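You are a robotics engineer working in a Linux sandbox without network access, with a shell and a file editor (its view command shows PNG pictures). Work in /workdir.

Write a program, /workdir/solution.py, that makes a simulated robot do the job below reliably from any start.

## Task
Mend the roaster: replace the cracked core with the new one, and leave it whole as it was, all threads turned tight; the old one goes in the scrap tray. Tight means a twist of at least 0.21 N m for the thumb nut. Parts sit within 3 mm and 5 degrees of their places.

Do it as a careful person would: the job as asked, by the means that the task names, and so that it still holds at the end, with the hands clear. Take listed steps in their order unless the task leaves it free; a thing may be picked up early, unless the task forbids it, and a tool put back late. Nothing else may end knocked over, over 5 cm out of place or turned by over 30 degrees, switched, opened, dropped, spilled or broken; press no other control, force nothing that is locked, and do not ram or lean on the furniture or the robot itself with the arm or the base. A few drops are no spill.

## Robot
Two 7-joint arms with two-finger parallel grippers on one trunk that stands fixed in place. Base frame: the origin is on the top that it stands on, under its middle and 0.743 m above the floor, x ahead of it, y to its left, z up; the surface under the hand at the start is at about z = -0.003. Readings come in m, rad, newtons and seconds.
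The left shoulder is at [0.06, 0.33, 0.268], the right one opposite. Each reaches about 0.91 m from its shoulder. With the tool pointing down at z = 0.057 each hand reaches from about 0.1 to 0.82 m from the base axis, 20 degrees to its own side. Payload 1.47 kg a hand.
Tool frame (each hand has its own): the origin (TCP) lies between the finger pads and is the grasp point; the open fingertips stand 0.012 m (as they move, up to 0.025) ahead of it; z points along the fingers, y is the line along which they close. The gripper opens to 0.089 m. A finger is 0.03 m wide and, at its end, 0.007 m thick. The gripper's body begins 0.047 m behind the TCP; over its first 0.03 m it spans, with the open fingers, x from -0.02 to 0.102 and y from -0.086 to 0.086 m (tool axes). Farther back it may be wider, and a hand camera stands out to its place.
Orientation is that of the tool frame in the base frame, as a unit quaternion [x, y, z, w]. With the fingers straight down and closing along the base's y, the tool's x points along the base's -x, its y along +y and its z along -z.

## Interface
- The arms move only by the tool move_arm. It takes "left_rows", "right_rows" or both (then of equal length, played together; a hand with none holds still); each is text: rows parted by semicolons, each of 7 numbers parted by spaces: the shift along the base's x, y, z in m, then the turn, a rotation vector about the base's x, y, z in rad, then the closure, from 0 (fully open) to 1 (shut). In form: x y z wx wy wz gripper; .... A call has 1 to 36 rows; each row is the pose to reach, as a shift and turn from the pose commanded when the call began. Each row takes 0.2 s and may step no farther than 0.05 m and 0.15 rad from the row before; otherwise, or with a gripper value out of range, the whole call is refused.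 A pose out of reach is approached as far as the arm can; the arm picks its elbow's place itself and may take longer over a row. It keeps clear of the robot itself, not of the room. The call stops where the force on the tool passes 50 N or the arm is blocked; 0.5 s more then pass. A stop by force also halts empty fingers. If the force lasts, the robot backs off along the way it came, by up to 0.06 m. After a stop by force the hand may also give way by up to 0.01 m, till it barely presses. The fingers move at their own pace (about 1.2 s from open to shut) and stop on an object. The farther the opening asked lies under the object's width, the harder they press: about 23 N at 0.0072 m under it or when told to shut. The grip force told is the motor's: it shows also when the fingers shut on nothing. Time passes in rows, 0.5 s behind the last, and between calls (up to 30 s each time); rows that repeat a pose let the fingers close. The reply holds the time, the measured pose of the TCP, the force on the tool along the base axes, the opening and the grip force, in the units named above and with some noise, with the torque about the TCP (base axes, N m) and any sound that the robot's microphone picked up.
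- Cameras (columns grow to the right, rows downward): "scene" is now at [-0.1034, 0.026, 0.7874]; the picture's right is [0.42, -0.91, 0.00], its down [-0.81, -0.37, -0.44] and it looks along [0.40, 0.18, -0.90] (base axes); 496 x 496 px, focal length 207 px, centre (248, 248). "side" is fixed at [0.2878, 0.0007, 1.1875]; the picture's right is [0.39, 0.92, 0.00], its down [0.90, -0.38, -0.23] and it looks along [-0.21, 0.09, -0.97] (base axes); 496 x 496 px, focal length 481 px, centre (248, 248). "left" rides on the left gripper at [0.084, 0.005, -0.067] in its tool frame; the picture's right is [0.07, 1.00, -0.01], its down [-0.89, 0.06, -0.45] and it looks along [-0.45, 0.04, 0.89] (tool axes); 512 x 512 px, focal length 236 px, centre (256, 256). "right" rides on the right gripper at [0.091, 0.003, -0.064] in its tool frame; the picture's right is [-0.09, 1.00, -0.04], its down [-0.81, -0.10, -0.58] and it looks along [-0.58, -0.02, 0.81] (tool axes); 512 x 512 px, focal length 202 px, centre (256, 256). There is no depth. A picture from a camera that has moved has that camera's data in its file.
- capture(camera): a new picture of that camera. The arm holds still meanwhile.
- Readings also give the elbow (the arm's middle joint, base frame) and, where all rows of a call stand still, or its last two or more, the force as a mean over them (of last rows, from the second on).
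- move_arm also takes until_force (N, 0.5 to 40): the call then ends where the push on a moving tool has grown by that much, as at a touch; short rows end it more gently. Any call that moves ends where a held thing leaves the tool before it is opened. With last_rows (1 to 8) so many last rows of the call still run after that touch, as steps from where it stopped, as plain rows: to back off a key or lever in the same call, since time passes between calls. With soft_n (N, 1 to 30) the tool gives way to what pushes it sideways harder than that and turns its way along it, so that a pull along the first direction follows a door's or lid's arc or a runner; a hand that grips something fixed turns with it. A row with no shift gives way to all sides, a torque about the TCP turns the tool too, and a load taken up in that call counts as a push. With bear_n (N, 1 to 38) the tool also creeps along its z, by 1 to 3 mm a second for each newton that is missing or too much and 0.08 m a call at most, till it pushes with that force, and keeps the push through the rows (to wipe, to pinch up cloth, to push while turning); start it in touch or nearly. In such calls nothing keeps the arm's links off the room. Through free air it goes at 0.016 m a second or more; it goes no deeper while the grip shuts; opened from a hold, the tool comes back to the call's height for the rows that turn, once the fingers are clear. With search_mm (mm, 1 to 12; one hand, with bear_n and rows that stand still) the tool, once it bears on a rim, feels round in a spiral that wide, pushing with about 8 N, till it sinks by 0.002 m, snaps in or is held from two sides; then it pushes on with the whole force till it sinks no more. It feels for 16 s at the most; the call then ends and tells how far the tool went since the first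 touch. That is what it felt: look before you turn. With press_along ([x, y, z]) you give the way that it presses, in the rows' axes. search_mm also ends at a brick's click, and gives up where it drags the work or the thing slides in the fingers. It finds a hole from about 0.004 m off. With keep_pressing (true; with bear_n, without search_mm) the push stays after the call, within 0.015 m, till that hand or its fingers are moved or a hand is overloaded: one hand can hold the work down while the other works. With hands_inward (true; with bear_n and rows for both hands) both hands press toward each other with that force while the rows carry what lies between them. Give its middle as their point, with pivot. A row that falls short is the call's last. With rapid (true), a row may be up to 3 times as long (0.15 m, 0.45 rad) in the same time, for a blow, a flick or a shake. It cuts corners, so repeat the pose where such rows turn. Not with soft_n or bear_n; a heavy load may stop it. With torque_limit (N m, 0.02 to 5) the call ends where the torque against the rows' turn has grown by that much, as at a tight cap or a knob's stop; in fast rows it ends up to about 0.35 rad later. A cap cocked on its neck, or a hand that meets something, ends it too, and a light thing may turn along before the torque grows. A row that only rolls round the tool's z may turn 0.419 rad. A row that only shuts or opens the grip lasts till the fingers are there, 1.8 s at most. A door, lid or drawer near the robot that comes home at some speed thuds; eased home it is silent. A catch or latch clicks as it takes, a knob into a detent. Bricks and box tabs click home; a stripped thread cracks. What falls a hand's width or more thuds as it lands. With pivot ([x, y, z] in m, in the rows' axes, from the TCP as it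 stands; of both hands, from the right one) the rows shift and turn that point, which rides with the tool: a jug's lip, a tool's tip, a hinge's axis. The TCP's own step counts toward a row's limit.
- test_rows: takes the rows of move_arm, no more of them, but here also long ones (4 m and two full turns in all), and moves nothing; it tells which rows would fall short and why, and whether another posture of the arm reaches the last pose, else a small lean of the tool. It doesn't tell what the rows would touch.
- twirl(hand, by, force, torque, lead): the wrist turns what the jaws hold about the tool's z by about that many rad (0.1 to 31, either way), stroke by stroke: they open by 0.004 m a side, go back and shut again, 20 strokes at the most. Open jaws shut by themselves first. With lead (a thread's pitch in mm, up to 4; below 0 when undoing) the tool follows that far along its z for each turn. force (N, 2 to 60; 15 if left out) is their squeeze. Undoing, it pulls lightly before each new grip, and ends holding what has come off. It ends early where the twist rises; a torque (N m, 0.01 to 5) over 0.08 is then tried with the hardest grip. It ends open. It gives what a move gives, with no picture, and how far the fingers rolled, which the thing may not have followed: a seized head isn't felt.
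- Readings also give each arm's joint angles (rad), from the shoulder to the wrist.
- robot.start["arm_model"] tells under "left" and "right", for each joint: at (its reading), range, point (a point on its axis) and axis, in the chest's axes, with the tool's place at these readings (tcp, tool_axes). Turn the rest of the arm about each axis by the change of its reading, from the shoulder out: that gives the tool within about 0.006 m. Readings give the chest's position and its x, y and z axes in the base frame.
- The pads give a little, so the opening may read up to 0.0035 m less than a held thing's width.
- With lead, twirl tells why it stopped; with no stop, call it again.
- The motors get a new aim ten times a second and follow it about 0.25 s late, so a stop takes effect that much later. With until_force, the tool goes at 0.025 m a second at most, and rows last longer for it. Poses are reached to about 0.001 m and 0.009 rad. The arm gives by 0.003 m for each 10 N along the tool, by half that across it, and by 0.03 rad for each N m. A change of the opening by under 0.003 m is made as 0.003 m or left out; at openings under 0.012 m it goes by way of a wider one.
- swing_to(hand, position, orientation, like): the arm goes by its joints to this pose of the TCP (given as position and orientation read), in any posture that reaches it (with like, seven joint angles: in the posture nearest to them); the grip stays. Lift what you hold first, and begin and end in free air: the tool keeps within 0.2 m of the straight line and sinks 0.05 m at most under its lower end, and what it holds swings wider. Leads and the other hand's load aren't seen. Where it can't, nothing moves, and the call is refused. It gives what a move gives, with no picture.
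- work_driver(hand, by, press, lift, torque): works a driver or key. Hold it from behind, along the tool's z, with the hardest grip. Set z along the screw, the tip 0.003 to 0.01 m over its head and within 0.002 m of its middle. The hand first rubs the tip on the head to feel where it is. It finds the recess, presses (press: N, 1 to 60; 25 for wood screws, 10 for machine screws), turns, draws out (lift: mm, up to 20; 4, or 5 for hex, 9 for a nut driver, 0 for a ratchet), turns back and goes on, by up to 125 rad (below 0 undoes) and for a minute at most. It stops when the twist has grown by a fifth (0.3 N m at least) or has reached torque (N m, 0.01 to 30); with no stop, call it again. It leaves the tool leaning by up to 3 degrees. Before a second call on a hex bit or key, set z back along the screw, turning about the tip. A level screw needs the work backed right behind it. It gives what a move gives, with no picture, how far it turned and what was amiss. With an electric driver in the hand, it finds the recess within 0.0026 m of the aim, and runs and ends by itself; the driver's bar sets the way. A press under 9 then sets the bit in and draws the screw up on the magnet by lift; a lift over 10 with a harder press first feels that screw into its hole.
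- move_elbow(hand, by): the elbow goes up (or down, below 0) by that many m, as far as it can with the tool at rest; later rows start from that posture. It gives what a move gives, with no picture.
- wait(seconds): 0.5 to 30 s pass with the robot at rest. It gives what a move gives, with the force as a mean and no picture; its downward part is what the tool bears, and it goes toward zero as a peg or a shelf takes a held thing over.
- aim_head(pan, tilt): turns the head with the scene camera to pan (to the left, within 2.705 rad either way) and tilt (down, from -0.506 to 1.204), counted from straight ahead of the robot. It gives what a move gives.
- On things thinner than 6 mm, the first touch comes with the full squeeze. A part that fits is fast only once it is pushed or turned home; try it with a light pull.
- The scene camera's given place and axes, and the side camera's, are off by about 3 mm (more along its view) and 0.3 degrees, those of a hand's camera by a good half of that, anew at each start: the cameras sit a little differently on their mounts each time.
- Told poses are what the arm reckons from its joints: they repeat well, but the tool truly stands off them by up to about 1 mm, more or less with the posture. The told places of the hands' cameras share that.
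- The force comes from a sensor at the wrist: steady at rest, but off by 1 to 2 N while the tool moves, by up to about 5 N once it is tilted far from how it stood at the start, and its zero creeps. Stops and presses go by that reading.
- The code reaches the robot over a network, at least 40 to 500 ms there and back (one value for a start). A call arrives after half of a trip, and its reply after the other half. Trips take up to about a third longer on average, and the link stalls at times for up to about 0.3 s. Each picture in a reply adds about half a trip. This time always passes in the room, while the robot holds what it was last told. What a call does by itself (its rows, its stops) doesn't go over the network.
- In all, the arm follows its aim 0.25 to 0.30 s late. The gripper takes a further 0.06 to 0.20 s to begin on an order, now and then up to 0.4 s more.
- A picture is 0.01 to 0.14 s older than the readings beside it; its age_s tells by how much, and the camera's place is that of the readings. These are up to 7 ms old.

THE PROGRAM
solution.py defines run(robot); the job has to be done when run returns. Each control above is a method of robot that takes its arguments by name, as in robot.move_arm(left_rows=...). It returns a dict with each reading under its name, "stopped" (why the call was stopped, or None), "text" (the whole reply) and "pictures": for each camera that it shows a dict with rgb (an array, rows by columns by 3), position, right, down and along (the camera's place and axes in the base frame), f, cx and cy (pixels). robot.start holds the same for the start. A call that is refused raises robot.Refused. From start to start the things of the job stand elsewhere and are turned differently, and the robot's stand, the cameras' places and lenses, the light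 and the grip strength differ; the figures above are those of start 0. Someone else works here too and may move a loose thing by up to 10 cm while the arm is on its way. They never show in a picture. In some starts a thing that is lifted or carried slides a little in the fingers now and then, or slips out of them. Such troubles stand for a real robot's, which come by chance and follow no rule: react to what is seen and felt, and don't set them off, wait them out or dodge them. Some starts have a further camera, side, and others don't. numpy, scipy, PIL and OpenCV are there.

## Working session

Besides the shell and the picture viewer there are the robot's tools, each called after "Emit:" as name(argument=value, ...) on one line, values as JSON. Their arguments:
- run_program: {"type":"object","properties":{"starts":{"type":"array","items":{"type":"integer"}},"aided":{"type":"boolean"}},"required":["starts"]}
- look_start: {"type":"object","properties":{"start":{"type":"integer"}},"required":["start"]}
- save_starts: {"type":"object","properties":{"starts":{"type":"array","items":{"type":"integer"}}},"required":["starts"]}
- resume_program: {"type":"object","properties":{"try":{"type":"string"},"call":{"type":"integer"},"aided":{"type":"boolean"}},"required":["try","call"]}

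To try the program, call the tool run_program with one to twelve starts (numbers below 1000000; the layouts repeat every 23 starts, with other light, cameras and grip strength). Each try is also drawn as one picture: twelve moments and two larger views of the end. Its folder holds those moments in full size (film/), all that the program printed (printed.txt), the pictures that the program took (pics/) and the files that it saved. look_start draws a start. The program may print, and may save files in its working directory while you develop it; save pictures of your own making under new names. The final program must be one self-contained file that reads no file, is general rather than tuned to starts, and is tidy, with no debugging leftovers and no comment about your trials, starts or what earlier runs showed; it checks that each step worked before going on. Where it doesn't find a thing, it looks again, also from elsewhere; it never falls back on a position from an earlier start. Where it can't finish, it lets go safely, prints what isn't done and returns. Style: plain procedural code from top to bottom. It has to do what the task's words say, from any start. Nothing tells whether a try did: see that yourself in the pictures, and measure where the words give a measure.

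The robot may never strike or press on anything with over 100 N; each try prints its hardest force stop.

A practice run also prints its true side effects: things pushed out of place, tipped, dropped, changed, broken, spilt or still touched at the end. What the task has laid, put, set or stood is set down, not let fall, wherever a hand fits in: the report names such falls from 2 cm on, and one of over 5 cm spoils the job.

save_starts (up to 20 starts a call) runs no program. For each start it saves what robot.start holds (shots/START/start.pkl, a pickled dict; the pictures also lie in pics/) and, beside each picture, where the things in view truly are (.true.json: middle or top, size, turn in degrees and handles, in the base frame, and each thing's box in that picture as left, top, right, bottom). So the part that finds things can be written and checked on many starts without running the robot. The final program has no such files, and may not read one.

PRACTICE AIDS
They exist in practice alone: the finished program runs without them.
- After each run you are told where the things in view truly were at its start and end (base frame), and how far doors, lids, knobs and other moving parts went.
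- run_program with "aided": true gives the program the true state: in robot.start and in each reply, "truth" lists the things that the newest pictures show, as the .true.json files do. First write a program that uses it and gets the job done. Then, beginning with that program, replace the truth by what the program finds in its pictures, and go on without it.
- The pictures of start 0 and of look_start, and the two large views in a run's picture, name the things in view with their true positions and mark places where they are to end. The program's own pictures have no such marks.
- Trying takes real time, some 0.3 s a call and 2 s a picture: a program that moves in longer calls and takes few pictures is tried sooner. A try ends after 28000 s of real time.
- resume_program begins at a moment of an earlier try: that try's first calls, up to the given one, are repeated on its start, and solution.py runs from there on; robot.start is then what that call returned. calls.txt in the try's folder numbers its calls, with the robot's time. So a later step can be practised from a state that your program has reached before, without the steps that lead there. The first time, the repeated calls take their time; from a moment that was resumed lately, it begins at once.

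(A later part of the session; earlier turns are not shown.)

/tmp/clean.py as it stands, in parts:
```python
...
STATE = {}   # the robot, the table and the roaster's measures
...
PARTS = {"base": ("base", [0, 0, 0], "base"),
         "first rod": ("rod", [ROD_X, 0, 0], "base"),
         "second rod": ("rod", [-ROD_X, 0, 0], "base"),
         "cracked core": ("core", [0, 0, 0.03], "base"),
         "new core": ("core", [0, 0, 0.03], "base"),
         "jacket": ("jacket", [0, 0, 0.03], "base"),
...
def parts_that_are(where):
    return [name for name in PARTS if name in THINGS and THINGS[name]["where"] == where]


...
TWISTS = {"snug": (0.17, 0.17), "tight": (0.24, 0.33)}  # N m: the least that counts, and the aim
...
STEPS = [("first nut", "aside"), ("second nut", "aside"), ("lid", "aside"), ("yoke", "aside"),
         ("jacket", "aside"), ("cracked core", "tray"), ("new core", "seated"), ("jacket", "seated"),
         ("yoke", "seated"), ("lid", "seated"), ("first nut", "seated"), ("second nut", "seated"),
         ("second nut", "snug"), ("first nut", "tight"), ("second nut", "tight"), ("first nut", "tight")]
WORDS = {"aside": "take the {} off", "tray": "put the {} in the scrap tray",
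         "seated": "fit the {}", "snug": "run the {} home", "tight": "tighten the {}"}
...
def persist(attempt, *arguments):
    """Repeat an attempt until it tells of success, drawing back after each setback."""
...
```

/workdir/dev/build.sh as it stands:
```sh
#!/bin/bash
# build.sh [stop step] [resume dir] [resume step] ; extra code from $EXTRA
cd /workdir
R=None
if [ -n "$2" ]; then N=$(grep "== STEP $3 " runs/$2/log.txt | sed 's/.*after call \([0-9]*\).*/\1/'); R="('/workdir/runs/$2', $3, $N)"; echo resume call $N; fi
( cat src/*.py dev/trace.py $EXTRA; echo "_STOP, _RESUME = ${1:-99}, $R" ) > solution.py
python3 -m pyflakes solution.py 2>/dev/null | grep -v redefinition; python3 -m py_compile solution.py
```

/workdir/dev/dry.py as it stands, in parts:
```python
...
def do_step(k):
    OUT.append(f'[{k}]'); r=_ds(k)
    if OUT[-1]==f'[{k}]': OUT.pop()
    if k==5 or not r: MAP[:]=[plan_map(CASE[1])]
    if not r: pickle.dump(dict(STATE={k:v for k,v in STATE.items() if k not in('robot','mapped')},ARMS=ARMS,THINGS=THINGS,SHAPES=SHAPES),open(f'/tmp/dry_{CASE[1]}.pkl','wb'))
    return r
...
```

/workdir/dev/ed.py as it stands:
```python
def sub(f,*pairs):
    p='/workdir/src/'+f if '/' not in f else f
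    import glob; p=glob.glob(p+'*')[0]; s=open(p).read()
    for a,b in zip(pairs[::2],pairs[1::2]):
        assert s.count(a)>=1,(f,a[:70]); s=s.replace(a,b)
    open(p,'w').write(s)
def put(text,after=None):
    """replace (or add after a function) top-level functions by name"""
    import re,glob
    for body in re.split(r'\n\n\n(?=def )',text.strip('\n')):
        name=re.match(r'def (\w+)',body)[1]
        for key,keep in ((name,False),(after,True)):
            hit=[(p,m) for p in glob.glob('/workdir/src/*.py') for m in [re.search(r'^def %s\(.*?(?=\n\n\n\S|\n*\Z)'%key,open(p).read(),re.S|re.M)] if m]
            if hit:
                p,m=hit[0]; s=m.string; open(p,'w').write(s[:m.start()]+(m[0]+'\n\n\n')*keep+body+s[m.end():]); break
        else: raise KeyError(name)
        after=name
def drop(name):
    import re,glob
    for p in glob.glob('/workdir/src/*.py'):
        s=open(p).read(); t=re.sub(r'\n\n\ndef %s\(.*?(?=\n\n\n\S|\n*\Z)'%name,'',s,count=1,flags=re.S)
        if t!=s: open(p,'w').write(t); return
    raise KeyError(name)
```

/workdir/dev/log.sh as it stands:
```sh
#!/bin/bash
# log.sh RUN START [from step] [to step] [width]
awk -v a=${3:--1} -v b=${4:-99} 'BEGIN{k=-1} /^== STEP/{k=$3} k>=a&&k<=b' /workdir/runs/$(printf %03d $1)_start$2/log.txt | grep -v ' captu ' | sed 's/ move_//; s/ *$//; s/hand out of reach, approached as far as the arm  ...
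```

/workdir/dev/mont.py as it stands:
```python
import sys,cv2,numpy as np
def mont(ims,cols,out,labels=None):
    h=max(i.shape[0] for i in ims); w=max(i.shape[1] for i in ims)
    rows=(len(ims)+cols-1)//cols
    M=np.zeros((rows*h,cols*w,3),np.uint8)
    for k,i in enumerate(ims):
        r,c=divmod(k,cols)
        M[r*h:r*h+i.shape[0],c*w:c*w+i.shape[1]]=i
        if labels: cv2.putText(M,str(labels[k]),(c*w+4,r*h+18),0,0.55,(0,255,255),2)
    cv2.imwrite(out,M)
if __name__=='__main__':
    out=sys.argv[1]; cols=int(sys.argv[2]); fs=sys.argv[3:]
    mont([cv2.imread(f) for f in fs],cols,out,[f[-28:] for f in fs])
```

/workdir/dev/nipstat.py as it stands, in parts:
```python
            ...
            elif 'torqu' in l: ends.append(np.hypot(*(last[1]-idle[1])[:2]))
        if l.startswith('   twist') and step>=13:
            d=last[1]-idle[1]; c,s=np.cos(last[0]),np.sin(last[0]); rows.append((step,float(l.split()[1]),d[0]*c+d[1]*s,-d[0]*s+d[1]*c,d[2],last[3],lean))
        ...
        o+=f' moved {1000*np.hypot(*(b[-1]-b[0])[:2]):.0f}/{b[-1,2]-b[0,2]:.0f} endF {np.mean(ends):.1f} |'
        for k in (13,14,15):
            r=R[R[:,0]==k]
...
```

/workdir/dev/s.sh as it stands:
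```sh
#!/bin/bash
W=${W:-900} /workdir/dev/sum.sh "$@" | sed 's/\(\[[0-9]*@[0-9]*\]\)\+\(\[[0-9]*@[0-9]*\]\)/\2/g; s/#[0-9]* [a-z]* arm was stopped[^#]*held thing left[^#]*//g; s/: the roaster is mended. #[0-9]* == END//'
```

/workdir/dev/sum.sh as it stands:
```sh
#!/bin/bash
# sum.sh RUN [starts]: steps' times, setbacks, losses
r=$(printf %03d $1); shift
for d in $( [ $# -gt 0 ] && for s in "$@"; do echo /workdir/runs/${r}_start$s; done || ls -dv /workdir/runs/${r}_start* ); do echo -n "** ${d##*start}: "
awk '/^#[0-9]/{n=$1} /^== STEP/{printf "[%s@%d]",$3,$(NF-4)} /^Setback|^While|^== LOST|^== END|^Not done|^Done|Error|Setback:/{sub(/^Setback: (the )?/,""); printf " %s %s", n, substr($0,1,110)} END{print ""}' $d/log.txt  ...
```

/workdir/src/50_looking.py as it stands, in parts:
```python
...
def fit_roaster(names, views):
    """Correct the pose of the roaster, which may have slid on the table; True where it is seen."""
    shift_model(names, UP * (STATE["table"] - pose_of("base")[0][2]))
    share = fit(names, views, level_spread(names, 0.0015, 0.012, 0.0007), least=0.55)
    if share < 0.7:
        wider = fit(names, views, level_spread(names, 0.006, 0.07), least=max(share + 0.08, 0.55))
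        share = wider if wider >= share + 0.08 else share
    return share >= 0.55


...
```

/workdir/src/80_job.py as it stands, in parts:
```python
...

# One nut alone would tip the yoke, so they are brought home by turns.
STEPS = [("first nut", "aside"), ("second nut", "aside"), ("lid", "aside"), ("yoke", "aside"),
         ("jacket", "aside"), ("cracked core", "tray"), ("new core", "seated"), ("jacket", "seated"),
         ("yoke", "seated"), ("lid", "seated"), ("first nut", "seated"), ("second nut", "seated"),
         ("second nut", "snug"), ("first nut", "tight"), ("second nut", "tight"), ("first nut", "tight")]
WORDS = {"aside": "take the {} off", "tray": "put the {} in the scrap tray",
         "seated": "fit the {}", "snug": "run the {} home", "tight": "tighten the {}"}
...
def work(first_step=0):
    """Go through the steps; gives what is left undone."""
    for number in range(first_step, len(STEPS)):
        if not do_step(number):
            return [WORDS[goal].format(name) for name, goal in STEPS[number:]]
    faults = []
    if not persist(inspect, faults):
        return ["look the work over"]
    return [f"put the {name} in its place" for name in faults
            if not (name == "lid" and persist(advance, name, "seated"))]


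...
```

```bash
cd /workdir && dev/log.sh 47 83 7 10 170 | grep -v "^#.* captu\|swing" | head -130; grep -h "sits" runs/04[367]_*/log.txt | grep "jacket\|lid\|core" | awk '{print $2,$NF}' | tr '\n' ' '
```

```text
== STEP 7 jacket seated after call 244 t 404.5 scale 1.0453 table -0.0026
  plan right loose room 0.025 lean 0.00 stroke 0.0 [0.286,0.135,-0.002]
   fit jacket loose 0.75 d[-0.3,0.6,0.3] err[-0.6,0.8,-0.1] tilt 0/0.0
#248 409.7 r [0.2852,0.1359,0.2008] y1.57 F[-0.2,-0.6,-0.1] Mz0.02 g0.0888/0
   fit jacket loose 0.76 d[-0.3,-0.,0.] err[-0.9,0.8,-0.1] tilt 0/0.0
#250 410.8 r [0.285,0.1357,0.2009] y1.57 F[0.1,-0.4,0.1] Mz0.02 g0.0888/0
#251 413.7 r [0.285,0.1357,0.1594] y1.57 F[-0.4,-0.5,0.4] Mz0.02 g0.0888/0 until=3.0
#252 415.9 r [0.2849,0.136,0.1595] y1.57 F[-0.5,-0.2,0.5] Mz0.01 g0.0596/28
#253 417.3 r [0.2853,0.1357,0.1653] y1.57 F[-0.2,-0.5,-3.9] Mz0.01 g0.0596/28 err[-0.7,0.1,-0.3]t0/0.2 until=9.0
#254 418.9 r [0.2848,0.1361,0.2496] y1.57 F[-0.8,-0.8,-4.1] Mz0.02 g0.0596/28 err[-0.2,0.5,0.]t0/0.2
  plan right seated room 0.025 lean 0.00 stroke -0.0 [0.232,-0.124,0.03]
   fit jacket right 0.79 d[-0.3,0.4,-0.3] err[0.7,1.1,0.3] tilt 0/0.3
   fit base+ seated 0.87 d[0.6,0.8,0.1] true [0.227, -0.127] -65.0 z-0.6
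   fit base seated 0.91 d[0.1,0.,0.] true [0.227, -0.127] -65.0 z-0.6
#258 423.1 r [0.2327,-0.1222,0.3738] y1.18 F[0.1,-0.3,-3.3] Mz0.01 g0.0596/28 err[0.1,0.2,-0.1]t0/0.3
#259 429.8 r [0.2333,-0.123,0.2249] y1.17 F[-0.4,-0.6,-3.5] Mz0.02 g0.0596/28 err[0.4,0.2,0.]t0/0.2 until=3.0
   fit jacket right 0.79 d[0.2,0.2,0.4] err[0.6,0.3,-0.6] tilt 0/0.3
   fit base+ seated 0.81 d[0.,-0.4,0.4] true [0.227, -0.127] -65.0 z-0.3
   fit base seated 0.88 d[0.,0.1,0.] true [0.227, -0.127] -65.0 z-0.3
#261 431.0 r [0.2335,-0.1228,0.2253] y1.17 F[-0.3,-0.3,-3.4] Mz0.02 g0.0596/28 err[-0.2,0.5,-0.2]t0/0.3
#262 432.4 r [0.2335,-0.1228,0.2069] y1.17 F[-0.1,-0.1,-3.6] Mz0.02 g0.0596/28 err[-0.2,0.5,-0.6]t0/0.3 until=3.0
#263 433.3 r [0.2334,-0.1229,0.2067] y1.17 F[-0.1,-0.3,-3.8] Mz0.01 g0.0596/28 err[-0.3,0.4,0.2]t0/0.3
#264 436.8 r [0.2334,-0.1231,0.1903] y1.17 F[0.,-0.6,-3.] Mz0.03 g0.0596/28 err[-0.3,1.2,-0.2]t0/0.3 until=3.0 TOUCH
#265 437.9 r [0.2334,-0.1232,0.1903] y1.17 F[-0.2,-0.7,-2.8] Mz0.03 g0.0596/28 err[0.7,1.1,-0.2]t0/0.3 until=3.0 TOUCH
   inserted jacket True h-0.3 entry 12.5
#266 439.4 r [0.2334,-0.1232,0.1902] y1.17 F[-0.3,-0.6,-0.8] Mz0.02 g0.0888/0
#267 440.8 r [0.2327,-0.1232,0.2557] y1.17 F[-0.5,-0.6,-0.3] Mz0.01 g0.0888/0
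   fit base+ seated 0.87 d[-0.3,-0.4,0.6] true [0.227, -0.127] -65.0 z-0.0
   fit jacket seated 0.80 d[0.1,-0.3,-0.2] err[-0.2,0.8,-0.4] tilt 0/0.0
   sits jacket True [0.9,0.3,-0.7]
== STEP 8 yoke seated after call 268 t 440.8 scale 1.0453 table -0.0026
#269 443.1 r [0.2327,-0.1231,0.2553] y1.17 F[-0.4,-0.6,-0.2] Mz0.02 g0.0444/0
  plan right loose room 0.025 lean 0.00 stroke 0.0 [0.476,-0.545,-0.002]
   fit yoke loose 0.95 d[0.,0.5,0.3] err[0.6,0.7,0.2] tilt 0/0.0
#274 448.9 r [0.412,-0.5443,0.0483] y0.00 F[0.,-0.2,0.3] Mz0.01 g0.0444/0
   fit yoke loose 0.87 d[-0.5,-0.,-0.3] err[0.1,0.7,-0.1] tilt 0/0.0
#276 450.1 r [0.4113,-0.5444,0.0485] y0.00 F[0.,-0.2,0.1] Mz0.02 g0.0444/0
#277 451.9 r [0.4114,-0.5442,0.0243] y0.00 F[0.,-0.8,0.1] Mz0.02 g0.0444/0 until=3.0
#278 453.3 r [0.4113,-0.5439,0.0242] y-0.00 F[-0.2,-0.6,0.2] Mz0.01 g0.0267/28
#279 454.6 r [0.411,-0.5443,0.0296] y0.00 F[-0.5,0.,-0.6] Mz0.01 g0.0267/28 err[0.7,0.8,-0.]t0/0.2 until=9.0
#280 456.2 r [0.411,-0.5444,0.1149] y0.00 F[-0.4,-0.3,-0.9] Mz0.01 g0.0267/28 err[0.8,0.7,0.4]t0/0.1
  plan right seated room 0.025 lean 0.00 stroke -0.0 [0.233,-0.124,0.165]
   fit yoke right 0.82 d[0.4,0.2,0.5] err[-0.4,0.5,0.1] tilt 0/0.3
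   fit base+ seated 0.70 d[-0.1,-0.5,0.5] true [0.227, -0.127] -65.0 z-0.1
   fit base+ seated 0.71 d[0.,0.,0.] true [0.227, -0.127] -65.0 z-0.1
   fit base seated 0.00 d[0.,0.,0.] true [0.227, -0.127] -65.0 z-0.1
#285 462.7 r [0.2605,-0.1808,0.2414] y2.02 F[0.,-0.5,-0.9] Mz0.02 g0.0267/28 err[-0.2,0.7,0.5]t0/0.3
#286 463.7 r [0.2606,-0.1814,0.235] y2.02 F[-0.5,-0.4,-0.4] Mz0.01 g0.0267/27 err[-0.,-0.1,0.6]t0/0.2 until=3.0
   fit yoke right 0.83 d[-0.1,-0.,-0.3] err[-0.1,-0.2,0.3] tilt 0/0.3
   fit base+ seated 0.66 d[-0.1,-0.,0.6] true [0.227, -0.127] -65.0 z-0.1
   fit base+ seated 0.67 d[0.,0.,0.] true [0.227, -0.127] -65.0 z-0.1
   fit base seated 0.00 d[0.,0.,0.] true [0.227, -0.127] -65.0 z-0.1
#288 465.1 r [0.2606,-0.1816,0.2346] y2.02 F[-0.3,-0.4,-0.6] Mz0.02 g0.0267/28 err[-0.2,-0.2,-0.6]t0/0.2
#289 466.6 r [0.2606,-0.1819,0.2174] y2.02 F[-0.3,-0.4,-0.5] Mz0.01 g0.0267/28 err[-0.1,0.5,0.1]t0/0.1 until=3.0
#290 467.4 r [0.2607,-0.182,0.2176] y2.02 F[-0.3,-0.4,-0.5] Mz0.02 g0.0267/28 err[-0.,0.4,-0.7]t0/0.1
#291 472.1 r [0.2608,-0.1815,0.1908] y2.02 F[-0.7,-0.3,0.3] Mz0.03 g0.0267/28 err[0.1,-0.,-0.4]t0/0.2 until=3.0 TOUCH
#292 473.3 r [0.2609,-0.1816,0.1908] y2.02 F[-0.5,-0.7,0.4] Mz0.02 g0.0267/28 err[0.2,-0.1,-0.4]t0/0.2 until=3.0 TOUCH
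   inserted yoke True h-0.3 entry 22.2
#293 474.6 r [0.2608,-0.1816,0.1908] y2.02 F[-0.2,-0.3,0.1] Mz0.02 g0.044/0
#294 476.0 r [0.2607,-0.1814,0.2564] y2.02 F[-0.1,-0.3,0.] Mz0.01 g0.0444/0
   fit base+ seated 0.82 d[0.,0.1,0.9] true [0.227, -0.127] -65.0 z0.2
   fit yoke seated 0.92 d[-0.,0.,0.] err[0.2,-0.1,-0.3] tilt 0/0.0
   sits yoke True [0.4,-0.1,-0.6]
== STEP 9 lid seated after call 295 t 476.0 scale 1.0453 table -0.0026
  plan right loose room 0.025 lean 0.00 stroke 0.0 [0.351,-0.42,-0.003]
   fit lid loose 0.81 d[-1.1,1.5,-0.] err[1.5,2.4,-0.6] tilt 0/0.0
#299 483.0 r [0.3488,-0.4183,0.07] y-1.57 F[-0.8,-0.1,-0.1] Mz0.02 g0.0444/0
   fit lid loose 0.81 d[-0.,-0.,0.6] err[1.4,2.3,0.] tilt 0/0.0
#301 484.1 r [0.3499,-0.4184,0.0713] y-1.57 F[-0.2,-0.5,0.1] Mz0.01 g0.044/0
#302 486.1 r [0.3495,-0.4185,0.0458] y-1.57 F[-0.3,-0.5,0.1] Mz0.02 g0.044/0 until=3.0
#303 487.6 r [0.3494,-0.4185,0.0458] y-1.57 F[-0.2,-0.6,0.1] Mz0.02 g0.0224/28
#304 488.6 r [0.3495,-0.4186,0.0522] y-1.57 F[-0.1,-0.4,-0.8] Mz0.01 g0.0224/28 err[0.4,2.2,0.4]t0/0.0 until=9.0
#305 490.2 r [0.3493,-0.4186,0.1365] y-1.57 F[-0.5,-0.5,-1.] Mz0.01 g0.0224/28 err[0.2,1.2,-0.3]t0/0.0
  plan right seated room 0.025 lean 0.00 stroke -0.0 [0.234,-0.124,0.19]
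   fit lid right 0.73 d[0.5,0.4,-0.2] err[-1.2,1.9,-0.3] tilt 0/0.1
   fit base+ seated 0.76 d[0.5,0.9,0.5] true [0.227, -0.127] -65.0 z-0.1
   fit jacket seated 0.74 d[0.1,0.1,0.] err[0.2,1.4,-0.4] tilt 0/0.0
#309 494.4 r [0.2332,-0.1231,0.2863] y-0.79 F[-0.3,-0.5,-0.8] Mz0.02 g0.0224/28 err[-1.3,2.,0.3]t0/0.1
#310 495.9 r [0.2335,-0.123,0.2669] y-0.79 F[-0.1,-0.4,-0.8] Mz0.02 g0.0224/28 err[-0.9,1.1,-0.1]t0/0.2 until=3.0
   fit lid right 0.78 d[0.,0.1,0.1] err[-0.9,1.2,-0.] tilt 0/0.2
   fit base+ seated 0.77 d[-0.2,-0.1,0.7] true [0.227, -0.127] -65.0 z0.1
   fit jacket seated 0.74 d[0.,-0.,0.] err[0.1,1.2,-0.3] tilt 0/0.0
#312 497.2 r [0.2335,-0.123,0.2667] y-0.79 F[-0.2,-0.6,-0.7] Mz0.02 g0.0224/28 err[-0.9,1.3,-0.2]t0/0.1
#313 498.6 r [0.2339,-0.1228,0.2488] y-0.79 F[-0.4,-0.5,-0.9] Mz0.02 g0.0224/28 err[-0.6,1.5,-0.1]t0/0.1 until=3.0
#314 499.5 r [0.2339,-0.123,0.2489] y-0.79 F[-0.2,-0.5,-0.6] Mz0.02 g0.0224/28 err[-0.5,2.3,-0.]t0/0.1
#315 502.2 r [0.2334,-0.1226,0.2371] y-0.79 F[-0.4,-0.2,0.2] Mz0.02 g0.0224/28 err[-1.,1.7,0.2]t0/0.1 until=3.0 TOUCH
#316 503.4 r [0.2334,-0.1225,0.2371] y-0.79 F[-0.3,-0.1,0.6] Mz0.02 g0.0224/28 err[-1.,1.8,0.2]t0/0.1 until=3.0 TOUCH
   inserted lid True h-0.2 entry 7.6
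#317 504.8 r [0.2334,-0.1225,0.2371] y-0.79 F[-0.3,-0.3,0.3] Mz0.02 g0.0444/0
#318 506.2 r [0.2335,-0.1232,0.3022] y-0.79 F[-0.5,-0.5,-0.4] Mz0.02 g0.0444/0
   fit base+ seated 0.80 d[-0.1,-0.,0.7] true [0.227, -0.127] -65.0 z0.1
   fit lid seated 0.89 d[0.4,-0.4,-0.2] err[-0.7,1.3,-0.] tilt 0/0.0
   sits lid True [0.4,0.1,-0.4]
== STEP 10 first nut seated after call 319 t 506.2 scale 1.0453 table -0.0026
#320 509.4 l [0.4521,0.1502,0.4875] y-0.17 F[0.3,-0.5,0.1] Mz0.0 g0.0379/0
  plan left loose room 0.025 lean 0.00 stroke 5.2 [0.07,-0.15,-0.003]
   fit first nut loose 0.91 d[-0.1,-0.,-0.2] err[-0.2,1.1,-1.] tilt 0/0.0
#326 517.6 l [0.0704,-0.15,0.0525] y-0.79 F[0.2,-0.3,-0.2] Mz-0.01 g0.0379/0
   fit first nut loose 0.85 d[-0.1,0.1,0.1] err[-0.3,1.1,-0.9] tilt 0/0.0
#328 518.8 l [0.0701,-0.1497,0.0527] y-0.79 F[0.3,-0.4,0.2] Mz0.01 g0.0379/0
#329 520.8 l [0.0699,-0.1499,0.0246] y-0.79 F[0.2,-0.4,0.4] Mz0.0 g0.0379/0 until=3.0
#330 522.2 l [0.0699,-0.15,0.0248] y-0.79 F[0.1,-0.5,0.5] Mz0.01 g0.0276/28
#331 523.3 l [0.0699,-0.1496,0.031] y-0.79 F[0.1,-0.5,-0.6] Mz-0.01 g0.0276/27 err[-1.2,0.7,-0.7]t0/0.1 until=9.0
#332 524.9 l [0.0701,-0.1499,0.1151] y-0.79 F[0.2,-0.4,-0.5] Mz0.0 g0.0276/28 err[-1.,0.3,-1.6]t0/0.2
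  plan left seated room 0.020 lean 0.00 stroke -5.2 [0.266,-0.192,0.176]
   fit first nut left 0.98 d[0.,0.,0.1] err[-0.1,-1.,-1.3] tilt 0/0.3
   fit base+ seated 0.57 d[-0.1,-1.7,0.5] true [0.227, -0.127] -65.0 z-0.2
   fit base+ seated 0.58 d[0.,0.,0.] true [0.227, -0.127] -65.0 z-0.2
   fit first rod seated 0.75 d[-0.4,0.2,0.]
#336 530.7 l [0.2657,-0.193,0.254] y1.57 F[-0.1,-0.5,-0.6] Mz0.0 g0.0276/28 err[-0.2,-1.2,-1.5]t0/0.3
#337 532.2 l [0.2654,-0.193,0.2363] y1.57 F[0.4,-0.6,-0.4] Mz0.0 g0.0276/28 err[-0.5,-1.2,-1.2]t0/0.3 until=3.0
   fit first nut left 0.93 d[0.3,-0.,0.4] err[-0.2,-1.2,-0.8] tilt 0/0.2
   fit base+ seated 0.58 d[-0.,-0.,0.8] true [0.227, -0.127] -65.0 z0.1
   fit base+ seated 0.58 d[0.,0.,0.] true [0.227, -0.127] -65.0 z0.1
   fit first rod seated 0.79 d[-0.2,0.1,0.]
#339 533.7 l [0.2646,-0.193,0.2367] y1.57 F[0.2,-0.4,-0.4] Mz0.0 g0.0276/28 err[-0.,-1.2,-0.4]t0/0.2
#340 535.1 l [0.2647,-0.1935,0.2181] y1.57 F[0.3,-0.6,-0.2] Mz-0.01 g0.0276/27 err[0.1,-0.7,-1.]t0/0.2 until=3.0
#341 536.0 l [0.269,-0.193,0.218] y1.57 F[0.1,-0.5,-0.5] Mz0.0 g0.0276/28 err[0.4,-1.2,-0.1]t0/0.2
#342 537.9 l [0.2689,-0.1935,0.2139] y1.57 F[0.1,-0.3,0.5] Mz0.0 g0.0276/27 err[0.3,-0.7,-0.2]t0/0.2 until=3.0 TOUCH
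#343 539.1 l [0.269,-0.1935,0.2139] y1.57 F[0.,-0.2,0.5] Mz-0.01 g0.0276/28 err[0.4,-0.7,-0.2]t0/0.2 until=3.0 TOUCH
   shift [-0.,-0.4,-0.6]
#344 539.9 l [0.2689,-0.1933,0.2162] y1.57 F[0.2,-0.5,-0.4] Mz-0.01 g0.0276/28 err[0.3,-0.5,-0.9]t0/0.2
#345 540.8 l [0.2644,-0.1934,0.216] y1.57 F[0.4,-0.5,-0.4] Mz0.0 g0.0276/28 err[-0.2,-0.6,-0.1]t0/0.2
#346 542.8 l [0.265,-0.1939,0.2083] y1.57 F[0.3,-0.8,0.5] Mz0.0 g0.0272/28 err[0.4,-1.1,-0.8]t0/0.2 until=3.0 TOUCH
#347 544.1 l [0.265,-0.1939,0.2083] y1.57 F[0.1,-0.7,0.6] Mz0.0 g0.0272/28 err[0.4,-1.1,-0.8]t0/0.2 until=3.0 TOUCH
   inserted first nut True h5.3 entry 10.9
#348 547.3 l [0.2651,-0.1937,0.2074] y2.62 F[0.4,-1.2,1.] Mz0.03 g0.0272/28 torqu=0.2
#349 548.6 l [0.2652,-0.1937,0.2074] y2.62 F[1.1,-2.9,-4.2] Mz-0.01 g0.0272/28
#350 549.4 l [0.2651,-0.1937,0.2074] y2.62 F[0.1,-0.2,-0.4] Mz-0.01 g0.0272/27
#351 550.6 l [0.2652,-0.1937,0.2074] y2.61 F[0.1,-0.3,0.1] Mz-0.01 g0.0364/0
new [0.2,0.6,-0.1] jacket [0.6,-0.,-1.1] lid [0.6,1.3,1.3] lid [0.4,1.,1.1] new [0.6,-1.1,-0.4] jacket [0.2,-0.3,-0.6] lid [-0.3,-1.1,0.4] lid [0.,-1.2,0.6] new [-0.5,-0.3,0.6] jacket [0.2,0.2,-0.9] lid [0.7,0.3,0.2] lid [0.5,0.7,0.8] new [0.1,-0.,0.2] jacket [-0.3,0.,-0.7] lid [-0.1,0.6,0.9] lid [-0.5,0.7,0.5] new [0.5,-0.3,0.1] jacket [0.3,0.2,-0.7] lid [0.7,0.1,-0.5] lid [1.7,0.5,-0.6] new [0.9,0.1,1.1] jacket [0.,-0.3,-0.] lid [-0.3,-0.9,0.2] lid [-0.2,-1.4,-0.2] new [0.4,0.8,0.1] jacket [0.9,0.3,-0.7] lid [0.4,0.1,-0.4] lid [0.4,-0.5,-0.6] new [-0.5,0.7,0.2] jacket [0.4,0.4,-0.7] lid [0.3,-0.3,-0.4] lid [0.3,-0.9,0.1] 
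```

```bash
cd /workdir && cat dev/dry.py; sed -n 80,140p dev/common.py; grep -h "fit base+ seated 0.[0-5]" runs/04[367]_*/log.txt | awk '{print $4}' | sort | uniq -c
```

```text
"""dry run of the planning: dry.py [-s seed] [-m move] [-v] run:start ..."""
import os; os.environ['OMP_NUM_THREADS']=os.environ['OPENBLAS_NUM_THREADS']='1'
exec(open('/workdir/dev/common.py').read()); cv2.setNumThreads(1)
import argparse, builtins, traceback
ap=argparse.ArgumentParser(); ap.add_argument('-s',type=int,default=0); ap.add_argument('-m',type=float,default=0); ap.add_argument('-v',action='store_true'); ap.add_argument('-k',type=int,default=0); ap.add_argument('cases',nargs='*'); A=ap.parse_args()
ALL=sorted([(36,s) for s in (0,4,8,9)]+[(int(d[-11:-8]),int(d[-2:])) for d in glob.glob('/workdir/runs/03[78]_*')],key=lambda c:c[1]%23)
OUT=[]
def print(*a): OUT.append('!'+' '.join(map(str,a)).replace('Setback: ','').replace('the ','')[:60])
def put_arm(h,q):
    ax,o=chain(h,q); ARMS[h].update(joints=np.array(q),position=o[0,8],tool=ax[0,8])
def call(control,**a):
    if control=='swing_to':
        h=a['hand']; put_arm(h,a['like']); return dict(stopped=None,text='')
    h='left' if 'left_rows' in a else 'right'; arm=ARMS[h]; q=arm['joints']
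    for r in a[h+'_rows'].split(';'):
        r=np.array(r.split(),float); q,miss=solve_joints(h,q,arm['aim']+r[:3],about(r[3:6])@arm['aimed tool'],4)
    put_arm(h,q[0]); arm['gap'],arm['squeeze']=(arm['width'],25) if r[6]>.99 else ((1-r[6])*FULL_GAP,0)
    return dict(stopped=None,text='out of reach'*bool(miss[0]>.003))
def lower(hand,d,step=0):
    for n in parts_that_are(hand):
        floor=seat_of(n)[2] if apart(pose_of(n)[0],seat_of(n))<.02 else STATE['table']
        if pose_of(n)[0][2]-d<floor: rise(hand,floor-pose_of(n)[0][2]); return True
    rise(hand,-d); return False
yes=lambda *a,**k:True
look=recheck_roaster=recheck_neighbours=recheck_hold=spot_tray=find=unscrew=run_down=sits_right=yes; fit=lambda *a,**k:.8
def recheck_part(name,views):
    if THINGS[name]['where']=='loose' and len(views)==1 and sys._getframe(1).f_code.co_name=='reach_for' and name not in MOVED and DICE.random()<A.m:
        MOVED.add(name); p,ax=pose_of(name); r=np.hypot(*hull_of(name)[:,:2].T).max()*STATE['scale']
        for _ in range(50):
            n=p+heading(DICE.uniform(0,7))*DICE.uniform(.04,.1)
            if block_distances(n+UP*.003,obstacles(('table',name))).min()>r+.01 and on_map(STATE['clutter'],n[None])[0]>r and on_map(depth_in(inside(SHAPES['table'],-.3)),n[None])[0]>r:
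                set_pose(name,n,ax); OUT.append(f'moved{n[:2].round(2)}'); return False
    return True
def tighten(name,goal):
    plan=choose_hold(name,['seated'],[-1])
    if not plan: raise Setback('no hand')
    reach_for(name,plan); close_on(name,plan['hand']); set_pose(name,*pose_of(name),plan['hand']); let_go(name,'seated'); return True
_tr=travel
def travel(plan):
    if 'hold' in plan:
        lean=np.arccos(min(1,-plan['hold'][1][2,2]))
        if A.v or plan['room']<.008 or lean>.05 or plan['where']=='midway':
            OUT.append(f"{plan['hand'][0]}.{plan['where'][:3]}{plan['room']*1000:.0f}"+(f"/{lean:.2f}" if lean>.05 else '')+(str(plan['spot'][:2].round(2)) if A.v else ''))
    return _tr(plan)
_ds=do_step
def do_step(k):
    OUT.append(f'[{k}]'); r=_ds(k)
    if OUT[-1]==f'[{k}]': OUT.pop()
    if k==5 or not r: MAP[:]=[plan_map(CASE[1])]
    if not r: pickle.dump(dict(STATE={k:v for k,v in STATE.items() if k not in('robot','mapped')},ARMS=ARMS,THINGS=THINGS,SHAPES=SHAPES),open(f'/tmp/dry_{CASE[1]}.pkl','wb'))
    return r
def one(c):
    global CASE,MOVED,DICE,MAP; CASE,MOVED,DICE,MAP=c,set(),np.random.default_rng(A.s*100+c[1]),[]
    OUT.clear(); revive(*c,0,A.k); STATE['dice']=np.random.default_rng(A.s); t=time.time(); STATE['tray'][2]=STATE['table']+TRAY_FLOOR
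    for h in ARMS: put_arm(h,ARMS[h]['joints']); note_aim(h,ARMS[h]['position'],ARMS[h]['tool'])
    try: undone=work(A.k)
    except Exception: undone=['CRASH']; OUT.append(traceback.format_exc()[-600:])
    o=[x for i,x in enumerate(OUT) if x not in OUT[max(i-2,0):i] or A.v]
    builtins.print(c[1],'FAIL' if undone else 'ok',f'{time.time()-t:.0f}s',' '.join(o)[:3000 if A.v else 700],flush=True); return MAP[0] if MAP else plan_map()
import multiprocessing as mp
cases=[tuple(map(int,c.split(':'))) if ':' in c else next(a for a in ALL if a[1]%23==int(c)%23) for c in A.cases] or ALL
with mp.Pool(2) as P: ims=P.map(one,cases,1)
tile([cv2.resize(i,None,fx=.55,fy=.55,interpolation=cv2.INTER_AREA) for i in ims] if len(ims)>6 else ims,5 if len(ims)>6 else 2)
def revive(run,start,n,step=None):
    """restore the program's state at capture n of a run; gives the view"""
    r='%03d_start%d'%(run,start); boot(start if start<46 else start%23)
    ss=[int(l.split()[2]) for l in open(f'/workdir/runs/{r}/log.txt') if l.startswith('== STEP') and int(l.split('after call ')[1].split()[0])<=n]
    if ss or step is not None:
        d=pickle.load(open(f'/workdir/runs/{r}/step%02d.pkl'%(ss[-1] if step is None else step),'rb'))
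        for k in d: globals()[k].update(d[k])
    if step is not None: return
    d=load(r,n); THINGS.clear(); THINGS.update(d['THINGS']); ARMS.update(d['ARMS']); SHAPES.update(d['SHAPES']); STATE.update(scale=d['scale'],table=d['table'])
    v=as_view(d['camera'],d['picture']); v['truth']=d.get('truth'); return v
def plan_map(title='',k=2,extra=()):
    im=np.zeros(GRID.shape[:2]+(3,),np.uint8)+40
    im[STATE['top']]=(120,120,120); im[STATE['seen']&STATE['top']]=(150,150,220); im[STATE['bare']]=(235,235,235); im[STATE['clutter']<0]=(60,60,200)
    for n,c in (('walls',(0,60,100)),('feet',(0,0,0)),('tray',(200,120,0))): 
        if n in SHAPES: im[inside(SHAPES[n])]=c
    for n,t in THINGS.items():
        if t['where'] not in ARMS: im[inside(t['blocks'])]=(0,150,0)
    im=cv2.resize(im[::-1,::-1],None,fx=k,fy=k,interpolation=cv2.INTER_NEAREST)
    px=lambda p:(int((GRID.shape[1]-.5-(p[1]-GRID[0,0,1])/CELL)*k),int((GRID.shape[0]-.5-(p[0]-GRID[0,0,0])/CELL)*k))
    for n in THINGS:
        if 'rod' not in n and THINGS[n]['where']=='loose': cv2.putText(im,n[0]+n.split()[-1][:1],px(pose_of(n)[0]),0,.5,(0,0,255),1,cv2.LINE_AA)
    for n,p,r in extra: cv2.circle(im,px(p),int(r/CELL*k),(255,0,255),1,cv2.LINE_AA); cv2.putText(im,n[0],px(p),0,.45,(160,0,160),1,cv2.LINE_AA)
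    c=px(SHAPES['table'][0][:2]); w,h=int(.7/CELL*k),int(.5/CELL*k)
    im=im[max(c[1]-h,0):c[1]+h,max(c[0]-w,0):c[0]+w].copy(); im=cv2.copyMakeBorder(im,0,2*h-im.shape[0],0,2*w-im.shape[1],0)
    cv2.putText(im,str(title),(4,16),0,.6,(0,255,255),1,cv2.LINE_AA); return im
def tile(ims,cols,name='/workdir/pics/m.png'):
    ims=list(ims)+[ims[0]*0]*(-len(ims)%cols); cv2.imwrite(name,np.vstack([np.hstack(ims[i:i+cols]) for i in range(0,len(ims),cols)]))
      1 0.24
      1 0.29
      3 0.53
      1 0.54
      3 0.55
      4 0.56
      6 0.57
      9 0.58
      7 0.59
```

```bash
cd /workdir && grep -n "fit base+ seated 0.[0-4]\|fit base+ seated 0.5[0-6]" runs/04[367]_*/log.txt | cut -c1-90; cp -r src /tmp/src_047; python3 dev/dry.py 1 21 17 3 47:70 47:88 2>&1 | cut -c1-600
cat > /tmp/e.py <<'EOF'
exec(open('dev/ed.py').read())
sub('80', '''STEPS = [("first nut", "aside"), ("second nut", "aside"), ("lid", "aside"), ("yoke", "aside"),
         ("jacket", "aside"), ("cracked core", "tray"), ("new core", "seated"), ("jacket", "seated"),
         ("yoke", "seated"), ("lid", "seated"), ("first nut", "seated"), ("second nut", "seated"),
         ("second nut", "snug"), ("first nut", "tight"), ("second nut", "tight"), ("first nut", "tight")]
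''','''STEPS = [("lid", "aside"), ("first nut", "aside"), ("second nut", "aside"), ("yoke", "aside"),
         ("jacket", "aside"), ("cracked core", "tray"), ("new core", "seated"), ("jacket", "seated"),
         ("yoke", "seated"), ("first nut", "seated"), ("second nut", "seated"), ("second nut", "snug"),
         ("first nut", "tight"), ("second nut", "tight"), ("first nut", "tight"), ("lid", "seated")]
''')
EOF
python3 /tmp/e.py; echo; python3 dev/dry.py 1 21 17 3 47:70 47:88 2>&1 | cut -c1-600
```

```text
runs/043_start24/log.txt:954:   fit base+ seated 0.56 d[-0.8,-0.5,0.2] true [0.038, 0.173]
runs/043_start24/log.txt:960:   fit base+ seated 0.53 d[0.,0.,0.] true [0.038, 0.173] 91.0
runs/043_start24/log.txt:991:   fit base+ seated 0.53 d[0.,0.,0.] true [0.038, 0.173] 91.0
runs/043_start24/log.txt:1020:   fit base+ seated 0.54 d[0.,0.,0.] true [0.038, 0.173] 91.
runs/043_start24/log.txt:1039:   fit base+ seated 0.55 d[0.,0.,0.] true [0.038, 0.173] 91.
runs/043_start24/log.txt:1063:   fit base+ seated 0.55 d[0.,0.,0.] true [0.038, 0.173] 91.
runs/043_start24/log.txt:1082:   fit base+ seated 0.55 d[1.1,-0.,0.2] true [0.038, 0.173] 
runs/043_start24/log.txt:1088:   fit base+ seated 0.53 d[0.,0.,0.] true [0.038, 0.173] 91.
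runs/043_start24/log.txt:1107:   fit base+ seated 0.56 d[0.9,0.1,0.] true [0.038, 0.173] 9
runs/043_start24/log.txt:1113:   fit base+ seated 0.56 d[-0.,-0.1,0.1] true [0.038, 0.173]
runs/043_start24/log.txt:1503:   fit base+ seated 0.56 d[0.4,0.4,-0.2] true [0.038, 0.173]
runs/043_start24/log.txt:2928:   fit base+ seated 0.29 d[0.,0.,0.] true [0.045, 0.179] 83.
runs/043_start43/log.txt:804:   fit base+ seated 0.24 d[0.,0.,0.] true [0.175, 0.153] -92.
44 FAIL 34s [1] l.sea20/0.48 l.asi25/0.48 [6] r.loo11/0.25 r.sea25/0.25 [10] !first nut does not meet its rod. l.mid25 r.mid25 l.mid25
24 FAIL 57s [0] r.sea9/0.48 !right arm finds no clear route to first nut. r.asi25/0.48 [5] l.sea25/0.25 l.tra25/0.25 [6] l.loo9/0.45 l.sea18/0.45 [10] r.loo25/0.48 r.sea9/0.48 !first nut does not meet its rod. r.mid25/0.48 r.loo25/0.48 r.sea9/0.48 !first nut does not meet its rod. r.mid25/0.48 r.loo25/0.48 r.sea10/0.48 !first nut does not meet its rod. r.mid25/0.48 r.loo25/0.48 r.sea9/0.48 !first nut does not meet its rod. r.mid25/0.48 r.loo25/0.48 r.sea9/0.48 !right arm finds no clear route with first nut. !first nut does not meet its rod. r.mid25/0.48 r.loo25/0.48 r.sea9/0.48 !first nut does
40 FAIL 36s [1] l.sea23/0.48 l.asi25/0.48 [5] r.sea7 [6] r.loo25/0.25 r.sea25/0.25 [10] !first nut does not meet its rod. l.mid25 r.mid25
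26 FAIL 34s [10] !first nut does not meet its rod. l.mid25 r.mid25 l.mid25
88 FAIL 28s [10] !first nut does not meet its rod. l.mid25 r.mid25
70 FAIL 49s [0] r.sea10/0.48 r.asi25/0.48 [5] l.sea25/0.25 l.tra13/0.25 [6] l.loo8/0.45 l.sea16/0.45 [10] r.loo25/0.48 r.sea9/0.48 !first nut does not meet its rod. r.mid25/0.48 r.loo25/0.48 r.sea9/0.48 !first nut does not meet its rod. r.mid25/0.48 r.loo25/0.48 r.sea9/0.48 !first nut does not meet its rod. r.mid25/0.48 r.loo25/0.48 r.sea10/0.48 !first nut does not meet its rod. r.mid25/0.48 r.loo25/0.48 r.sea10/0.48 !first nut does not meet its rod. r.mid25/0.48 r.loo25/0.48 r.sea4/0.48 !right arm finds no clear route with first nut. r.sea9/0.48 !first nut does not meet its rod. r.mid25/0.48 

44 FAIL 39s [2] l.sea20/0.48 l.asi25/0.48 [6] r.loo11/0.25 r.sea25/0.25 [9] !first nut does not meet its rod. l.mid25
24 FAIL 51s [1] r.sea9/0.48 r.asi25/0.48 [5] l.sea23/0.25 l.tra25/0.25 [6] l.loo9/0.45 l.sea18/0.45 [9] r.loo25/0.48 r.sea9/0.48 !first nut does not meet its rod. r.mid23/0.48 r.loo23/0.48 r.sea9/0.48 !first nut does not meet its rod. r.mid23/0.48 r.loo23/0.48 r.sea10/0.48 !first nut does not meet its rod. r.mid23/0.48 r.loo23/0.48 r.sea9/0.48 !first nut does not meet its rod. r.mid23/0.48 r.loo23/0.48 r.sea10/0.48 !first nut does not meet its rod. r.mid23/0.48 r.loo23/0.48 r.sea9/0.48 !right arm finds no clear route with first nut. !first nut does not meet its rod. r.mid23/0.48 r.loo23/0.48 r
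40 FAIL 37s [2] l.sea23/0.48 l.asi22/0.48 [5] r.sea7 [6] r.loo25/0.25 r.sea25/0.25 [9] !first nut does not meet its rod. r.mid25 l.mid25 r.mid25
26 FAIL 30s [9] !first nut does not meet its rod. l.mid25 r.mid25 !left arm finds no clear route with first nut. !first nut does not meet its rod.
88 FAIL 29s [9] !first nut does not meet its rod. r.mid24 r.mid25 l.mid25 r.mid25
70 FAIL 49s [1] r.sea9/0.48 r.asi25/0.48 [5] l.sea25/0.25 l.tra18/0.25 [6] l.loo8/0.45 l.sea16/0.45 [9] r.loo25/0.48 r.sea9/0.48 !first nut does not meet its rod. r.mid25/0.48 r.loo25/0.48 r.sea9/0.48 !first nut does not meet its rod. r.mid25/0.48 r.loo25/0.48 r.sea10/0.48 !first nut does not meet its rod. r.mid25/0.48 r.loo25/0.48 r.sea10/0.48 !first nut does not meet its rod. r.mid25/0.48 r.loo25/0.48 r.sea10/0.48 !right arm finds no clear route with first nut. r.sea4/0.48 r.sea9/0.48 !first nut does not meet its rod. r.mid25/0.48 r.loo25/0.48 r.sea9/0.48 !first nut does not meet its rod.
```

```bash
cd /workdir && cat > /tmp/e.py <<'EOF'
exec(open('dev/ed.py').read())
sub('80', '''STEPS = [("lid", "aside"), ("first nut", "aside"), ("second nut", "aside"), ("yoke", "aside"),''',
'''STEPS = [("first nut", "aside"), ("second nut", "aside"), ("lid", "aside"), ("yoke", "aside"),''',
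'''# One nut alone would tip the yoke, so they are brought home by turns.''',
'''# The parts go back in the leaflet's order. One nut alone would tip the yoke, so
# the nuts are brought home by turns.''',
'''    for number in range(first_step, len(STEPS)):
        if not do_step(number):
            return [WORDS[goal].format(name) for name, goal in STEPS[number:]]
    faults = []
    if not persist(inspect, faults):
        return ["look the work over"]
    return [f"put the {name} in its place" for name in faults
            if not (name == "lid" and persist(advance, name, "seated"))]
''','''    for number, (name, goal) in list(enumerate(STEPS))[first_step:]:
        if not (do_step(number) or goal in TWISTS and name in parts_that_are("seated")):
            return [WORDS[goal].format(name) for name, goal in STEPS[number:]]
    undone = [f"tighten the {name}" for name in PARTS if "nut" in name and name not in STATE["tight"]]
    faults = []
    if not persist(inspect, faults):
        undone.append("look the work over")
    return undone + [f"put the {name} in its place" for name in faults]
''')
sub('50','''0.0015, 0.012, 0.0007), least=0.55)''','''0.0015, 0.012, 0.0007), least=0.5)''',
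'''least=max(share + 0.08, 0.55))''','''least=max(share + 0.08, 0.5))''',
'''    return share >= 0.55
''','''    return share >= 0.5
''')
EOF
python3 /tmp/e.py; sed -i 's/floor=seat_of(n)\[2\] if apart/floor=seat_of(n)[2]+.0104*("nut" in n and apart(pose_of(n)[0],seat_of(n))>.003) if apart/' dev/dry.py; sed -i "s/let_go(name,'seated'); return True/let_go(name,'seated'); STATE['tight'].add(name); return True/" dev/dry.py; sed -i 's/step>=13/step>=12/; s/for k in (13,14,15)/for k in (12,13,14,15)/' dev/nipstat.py; python3 dev/dry.py 47:70 47:88 2>&1 | cut -c1-400; dev/build.sh
```

```text
88 FAIL 17s [9] ne 40, in advance
    return deliver(name, place) and place == goal
           ~~~~~~~^^^^^^^^^^^^^
  File "/workdir/src/60_handling.py", line 414, in deliver
    done = refit(name, plan) if plan["where"] == "seated" else set_down(name, plan)
           ~~~~~^^^^^^^^^^^^
  File "/workdir/src/60_handling.py", line 385, in refit
    if not insert(name, plan):
           ~~~~~~^^^^^^^^^^^^
  File "/workdir/src/60_handling.py", line 349, in insert
    sight = pose_of(name)[0] - views[-1]["position"]
                               ~~~~~~~~~^^^^^^^^^^^^
TypeError: 'bool' object is not subscriptable

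70 FAIL 23s [0] r.sea10/0.48 r.asi25/0.48 [5] l.sea25/0.25 l.tra13/0.25 [6] l.loo8/0.45 l.sea16/0.45 [9] r.loo25/0.48 r.sea9/0.48 ne 40, in advance
    return deliver(name, place) and place == goal
           ~~~~~~~^^^^^^^^^^^^^
  File "/workdir/src/60_handling.py", line 414, in deliver
    done = refit(name, plan) if plan["where"] == "seated" else set_down(name, plan)
           ~~~~~^^^^^^^^^^^^
  File "/workdir/src/60_handling.py", line 385, in refit
    if not insert(name, plan):
           ~~~~~~^^^^^^^^^^^^
  File "/workdir/src/60_handling.py", line 349, in insert
    sight = pose_of(name)[0] - views[-1]["position"]
                               ~~~~~~~~~^^^^^^^^^^^^
TypeError: 'bool' object is 
```

Emit:
run_program(starts=[82,74], aided=true)

```text
start 82: the program ran to its end; ended at 1258 s after 888 calls; force stops 0; side effects: none; picture: runs/048_start82/film.png
truly, at the start (base frame, m): roaster base middle [0.172, -0.162, 0.091], turned -107.0 degrees; new core middle [0.004, 0.176, 0.06], turned -44.0 degrees; roaster jacket middle [0.178, -0.164, 0.112], turned -107.0 degrees; clamp yoke middle [0.178, -0.164, 0.17], turned -107.0 degrees; roaster lid middle [0.178, -0.164, 0.209], turned -107.0 degrees; thumb nut middle [0.2, -0.09, 0.184], turned -107.0 degrees; thumb nut middle [0.156, -0.238, 0.184], turned -107.0 degrees; scrap tray top [0.126, -0.533, -0.001], turned -89.0 degrees; leaflet middle [0.444, -0.108, 0.123], turned -101.0 degrees
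truly, at the end (base frame, m): roaster base middle [0.172, -0.162, 0.091], turned -106.0 degrees; new core middle [0.179, -0.164, 0.092], turned -36.0 degrees; roaster jacket middle [0.178, -0.164, 0.112], turned -106.0 degrees; clamp yoke middle [0.178, -0.164, 0.17], turned -107.0 degrees; roaster lid middle [0.178, -0.163, 0.209], turned -84.0 degrees; thumb nut middle [0.2, -0.089, 0.184], turned -112.0 degrees; thumb nut middle [0.156, -0.238, 0.184], turned -156.0 degrees; cracked core middle [0.15, -0.536, 0.064], turned 160.0 degrees; scrap tray top [0.126, -0.533, -0.001], turned -89.0 degrees; scrap tray middle [0.126, -0.533, 0.009], turned -89.0 degrees

start 74: the program ran to its end; ended at 1153 s after 703 calls; force stops 0; side effects: none; picture: runs/048_start74/film.png
truly, at the start (base frame, m): roaster base middle [0.113, -0.139, 0.081], turned -86.0 degrees; new core middle [0.167, 0.149, 0.054], turned -41.0 degrees; roaster jacket middle [0.118, -0.139, 0.1], turned -86.0 degrees; clamp yoke middle [0.118, -0.139, 0.153], turned -86.0 degrees; roaster lid middle [0.118, -0.139, 0.187], turned -86.0 degrees; thumb nut middle [0.113, -0.069, 0.165], turned -86.0 degrees; thumb nut middle [0.123, -0.208, 0.165], turned -86.0 degrees; scrap tray top [0.252, -0.493, -0.001], turned -80.0 degrees; leaflet middle [0.515, -0.052, 0.129], turned -79.0 degrees; scrap tray middle [0.252, -0.493, 0.01], turned -80.0 degrees
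truly, at the end (base frame, m): roaster base middle [0.111, -0.141, 0.081], turned -88.0 degrees; new core middle [0.116, -0.14, 0.082], turned 178.0 degrees; roaster jacket middle [0.116, -0.14, 0.1], turned -110.0 degrees; clamp yoke middle [0.116, -0.141, 0.152], turned -88.0 degrees; roaster lid middle [0.115, -0.139, 0.187], turned -131.0 degrees; thumb nut middle [0.115, -0.071, 0.165], turned -152.0 degrees; thumb nut middle [0.119, -0.21, 0.165], turned -133.0 degrees; cracked core middle [0.269, -0.496, 0.058], turned 134.0 degrees; scrap tray top [0.252, -0.493, -0.001], turned -80.0 degrees; scrap tray middle [0.252, -0.493, 0.01], turned -80.0 degrees; leaflet middle [0.515, -0.052, 0.129], turned -79.0 degrees
```

```bash
cd /workdir; dev/s.sh 48 | head; python3 dev/nipstat.py 48; python3 dev/endstat.py 48; for s in 82 74; do dev/log.sh 48 $s 9 15 | grep "fit base+" | awk '{print $4}' | tr '\n' ' '; echo; done; sed -i "s/^look=recheck_roaster=/look=lambda h:dict(position=ARMS[h]['position']+UP*.1); recheck_roaster=/" dev/dry.py; python3 dev/dry.py 47:70 47:88 2>&1 | cut -c1-400
```

```text
** 74: [15@1108] #703 Done t 1152.7
** 82: [15@1178] #873 scrap tray cannot be made out. #888 Done t 1258.1
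048_start74 moved 3/-2 endF 2.5 | L0.3 N28 0.34 F0,-1,-0 | L0.0 N28 0.33 F-0,-0,-0 | L0.3 N28 0.33 F-0,1,0 |
048_start82 moved 0/1 endF 2.2 | L0.0 N21 0.28 F1,-1,-4 | L0.3 N21 0.26 F0,0,0 | L0.0 N21 0.25 F1,1,-0 |
048_start74 | core 1.2 z-0.0 t0 | jacket 1.2 z0.0 t0 | yoke 0.2 z-1.0 t0 | lid 2.4 z0.0 t0
048_start82 | core 1.0 z-0.0 t0 | jacket 0.1 z0.0 t0 | yoke 0.1 z0.0 t0 | lid 0.9 z0.0 t0
0.82 0.82 0.80 0.74 0.71 0.73 0.79 0.79 0.74 0.78 0.76 0.80 0.80 0.76 0.64 0.64 0.83 0.81 0.79 0.79 0.79 0.83 0.62 0.62 0.60 0.59 0.76 0.78 0.78 0.80 0.83 0.79 0.79 0.78 
0.77 0.75 0.71 0.73 0.73 0.76 0.78 0.78 0.75 0.76 0.73 0.85 0.78 0.78 0.76 0.75 0.74 0.84 0.77 0.76 0.66 0.65 0.77 0.80 0.76 0.77 0.76 
88 ok 19s 
70 ok 33s [0] r.sea10/0.48 r.asi25/0.48 [5] l.sea25/0.25 l.tra13/0.25 [6] l.loo8/0.45 l.sea16/0.45 [9] r.loo25/0.48 r.sea9/0.48 [12] [14]
```

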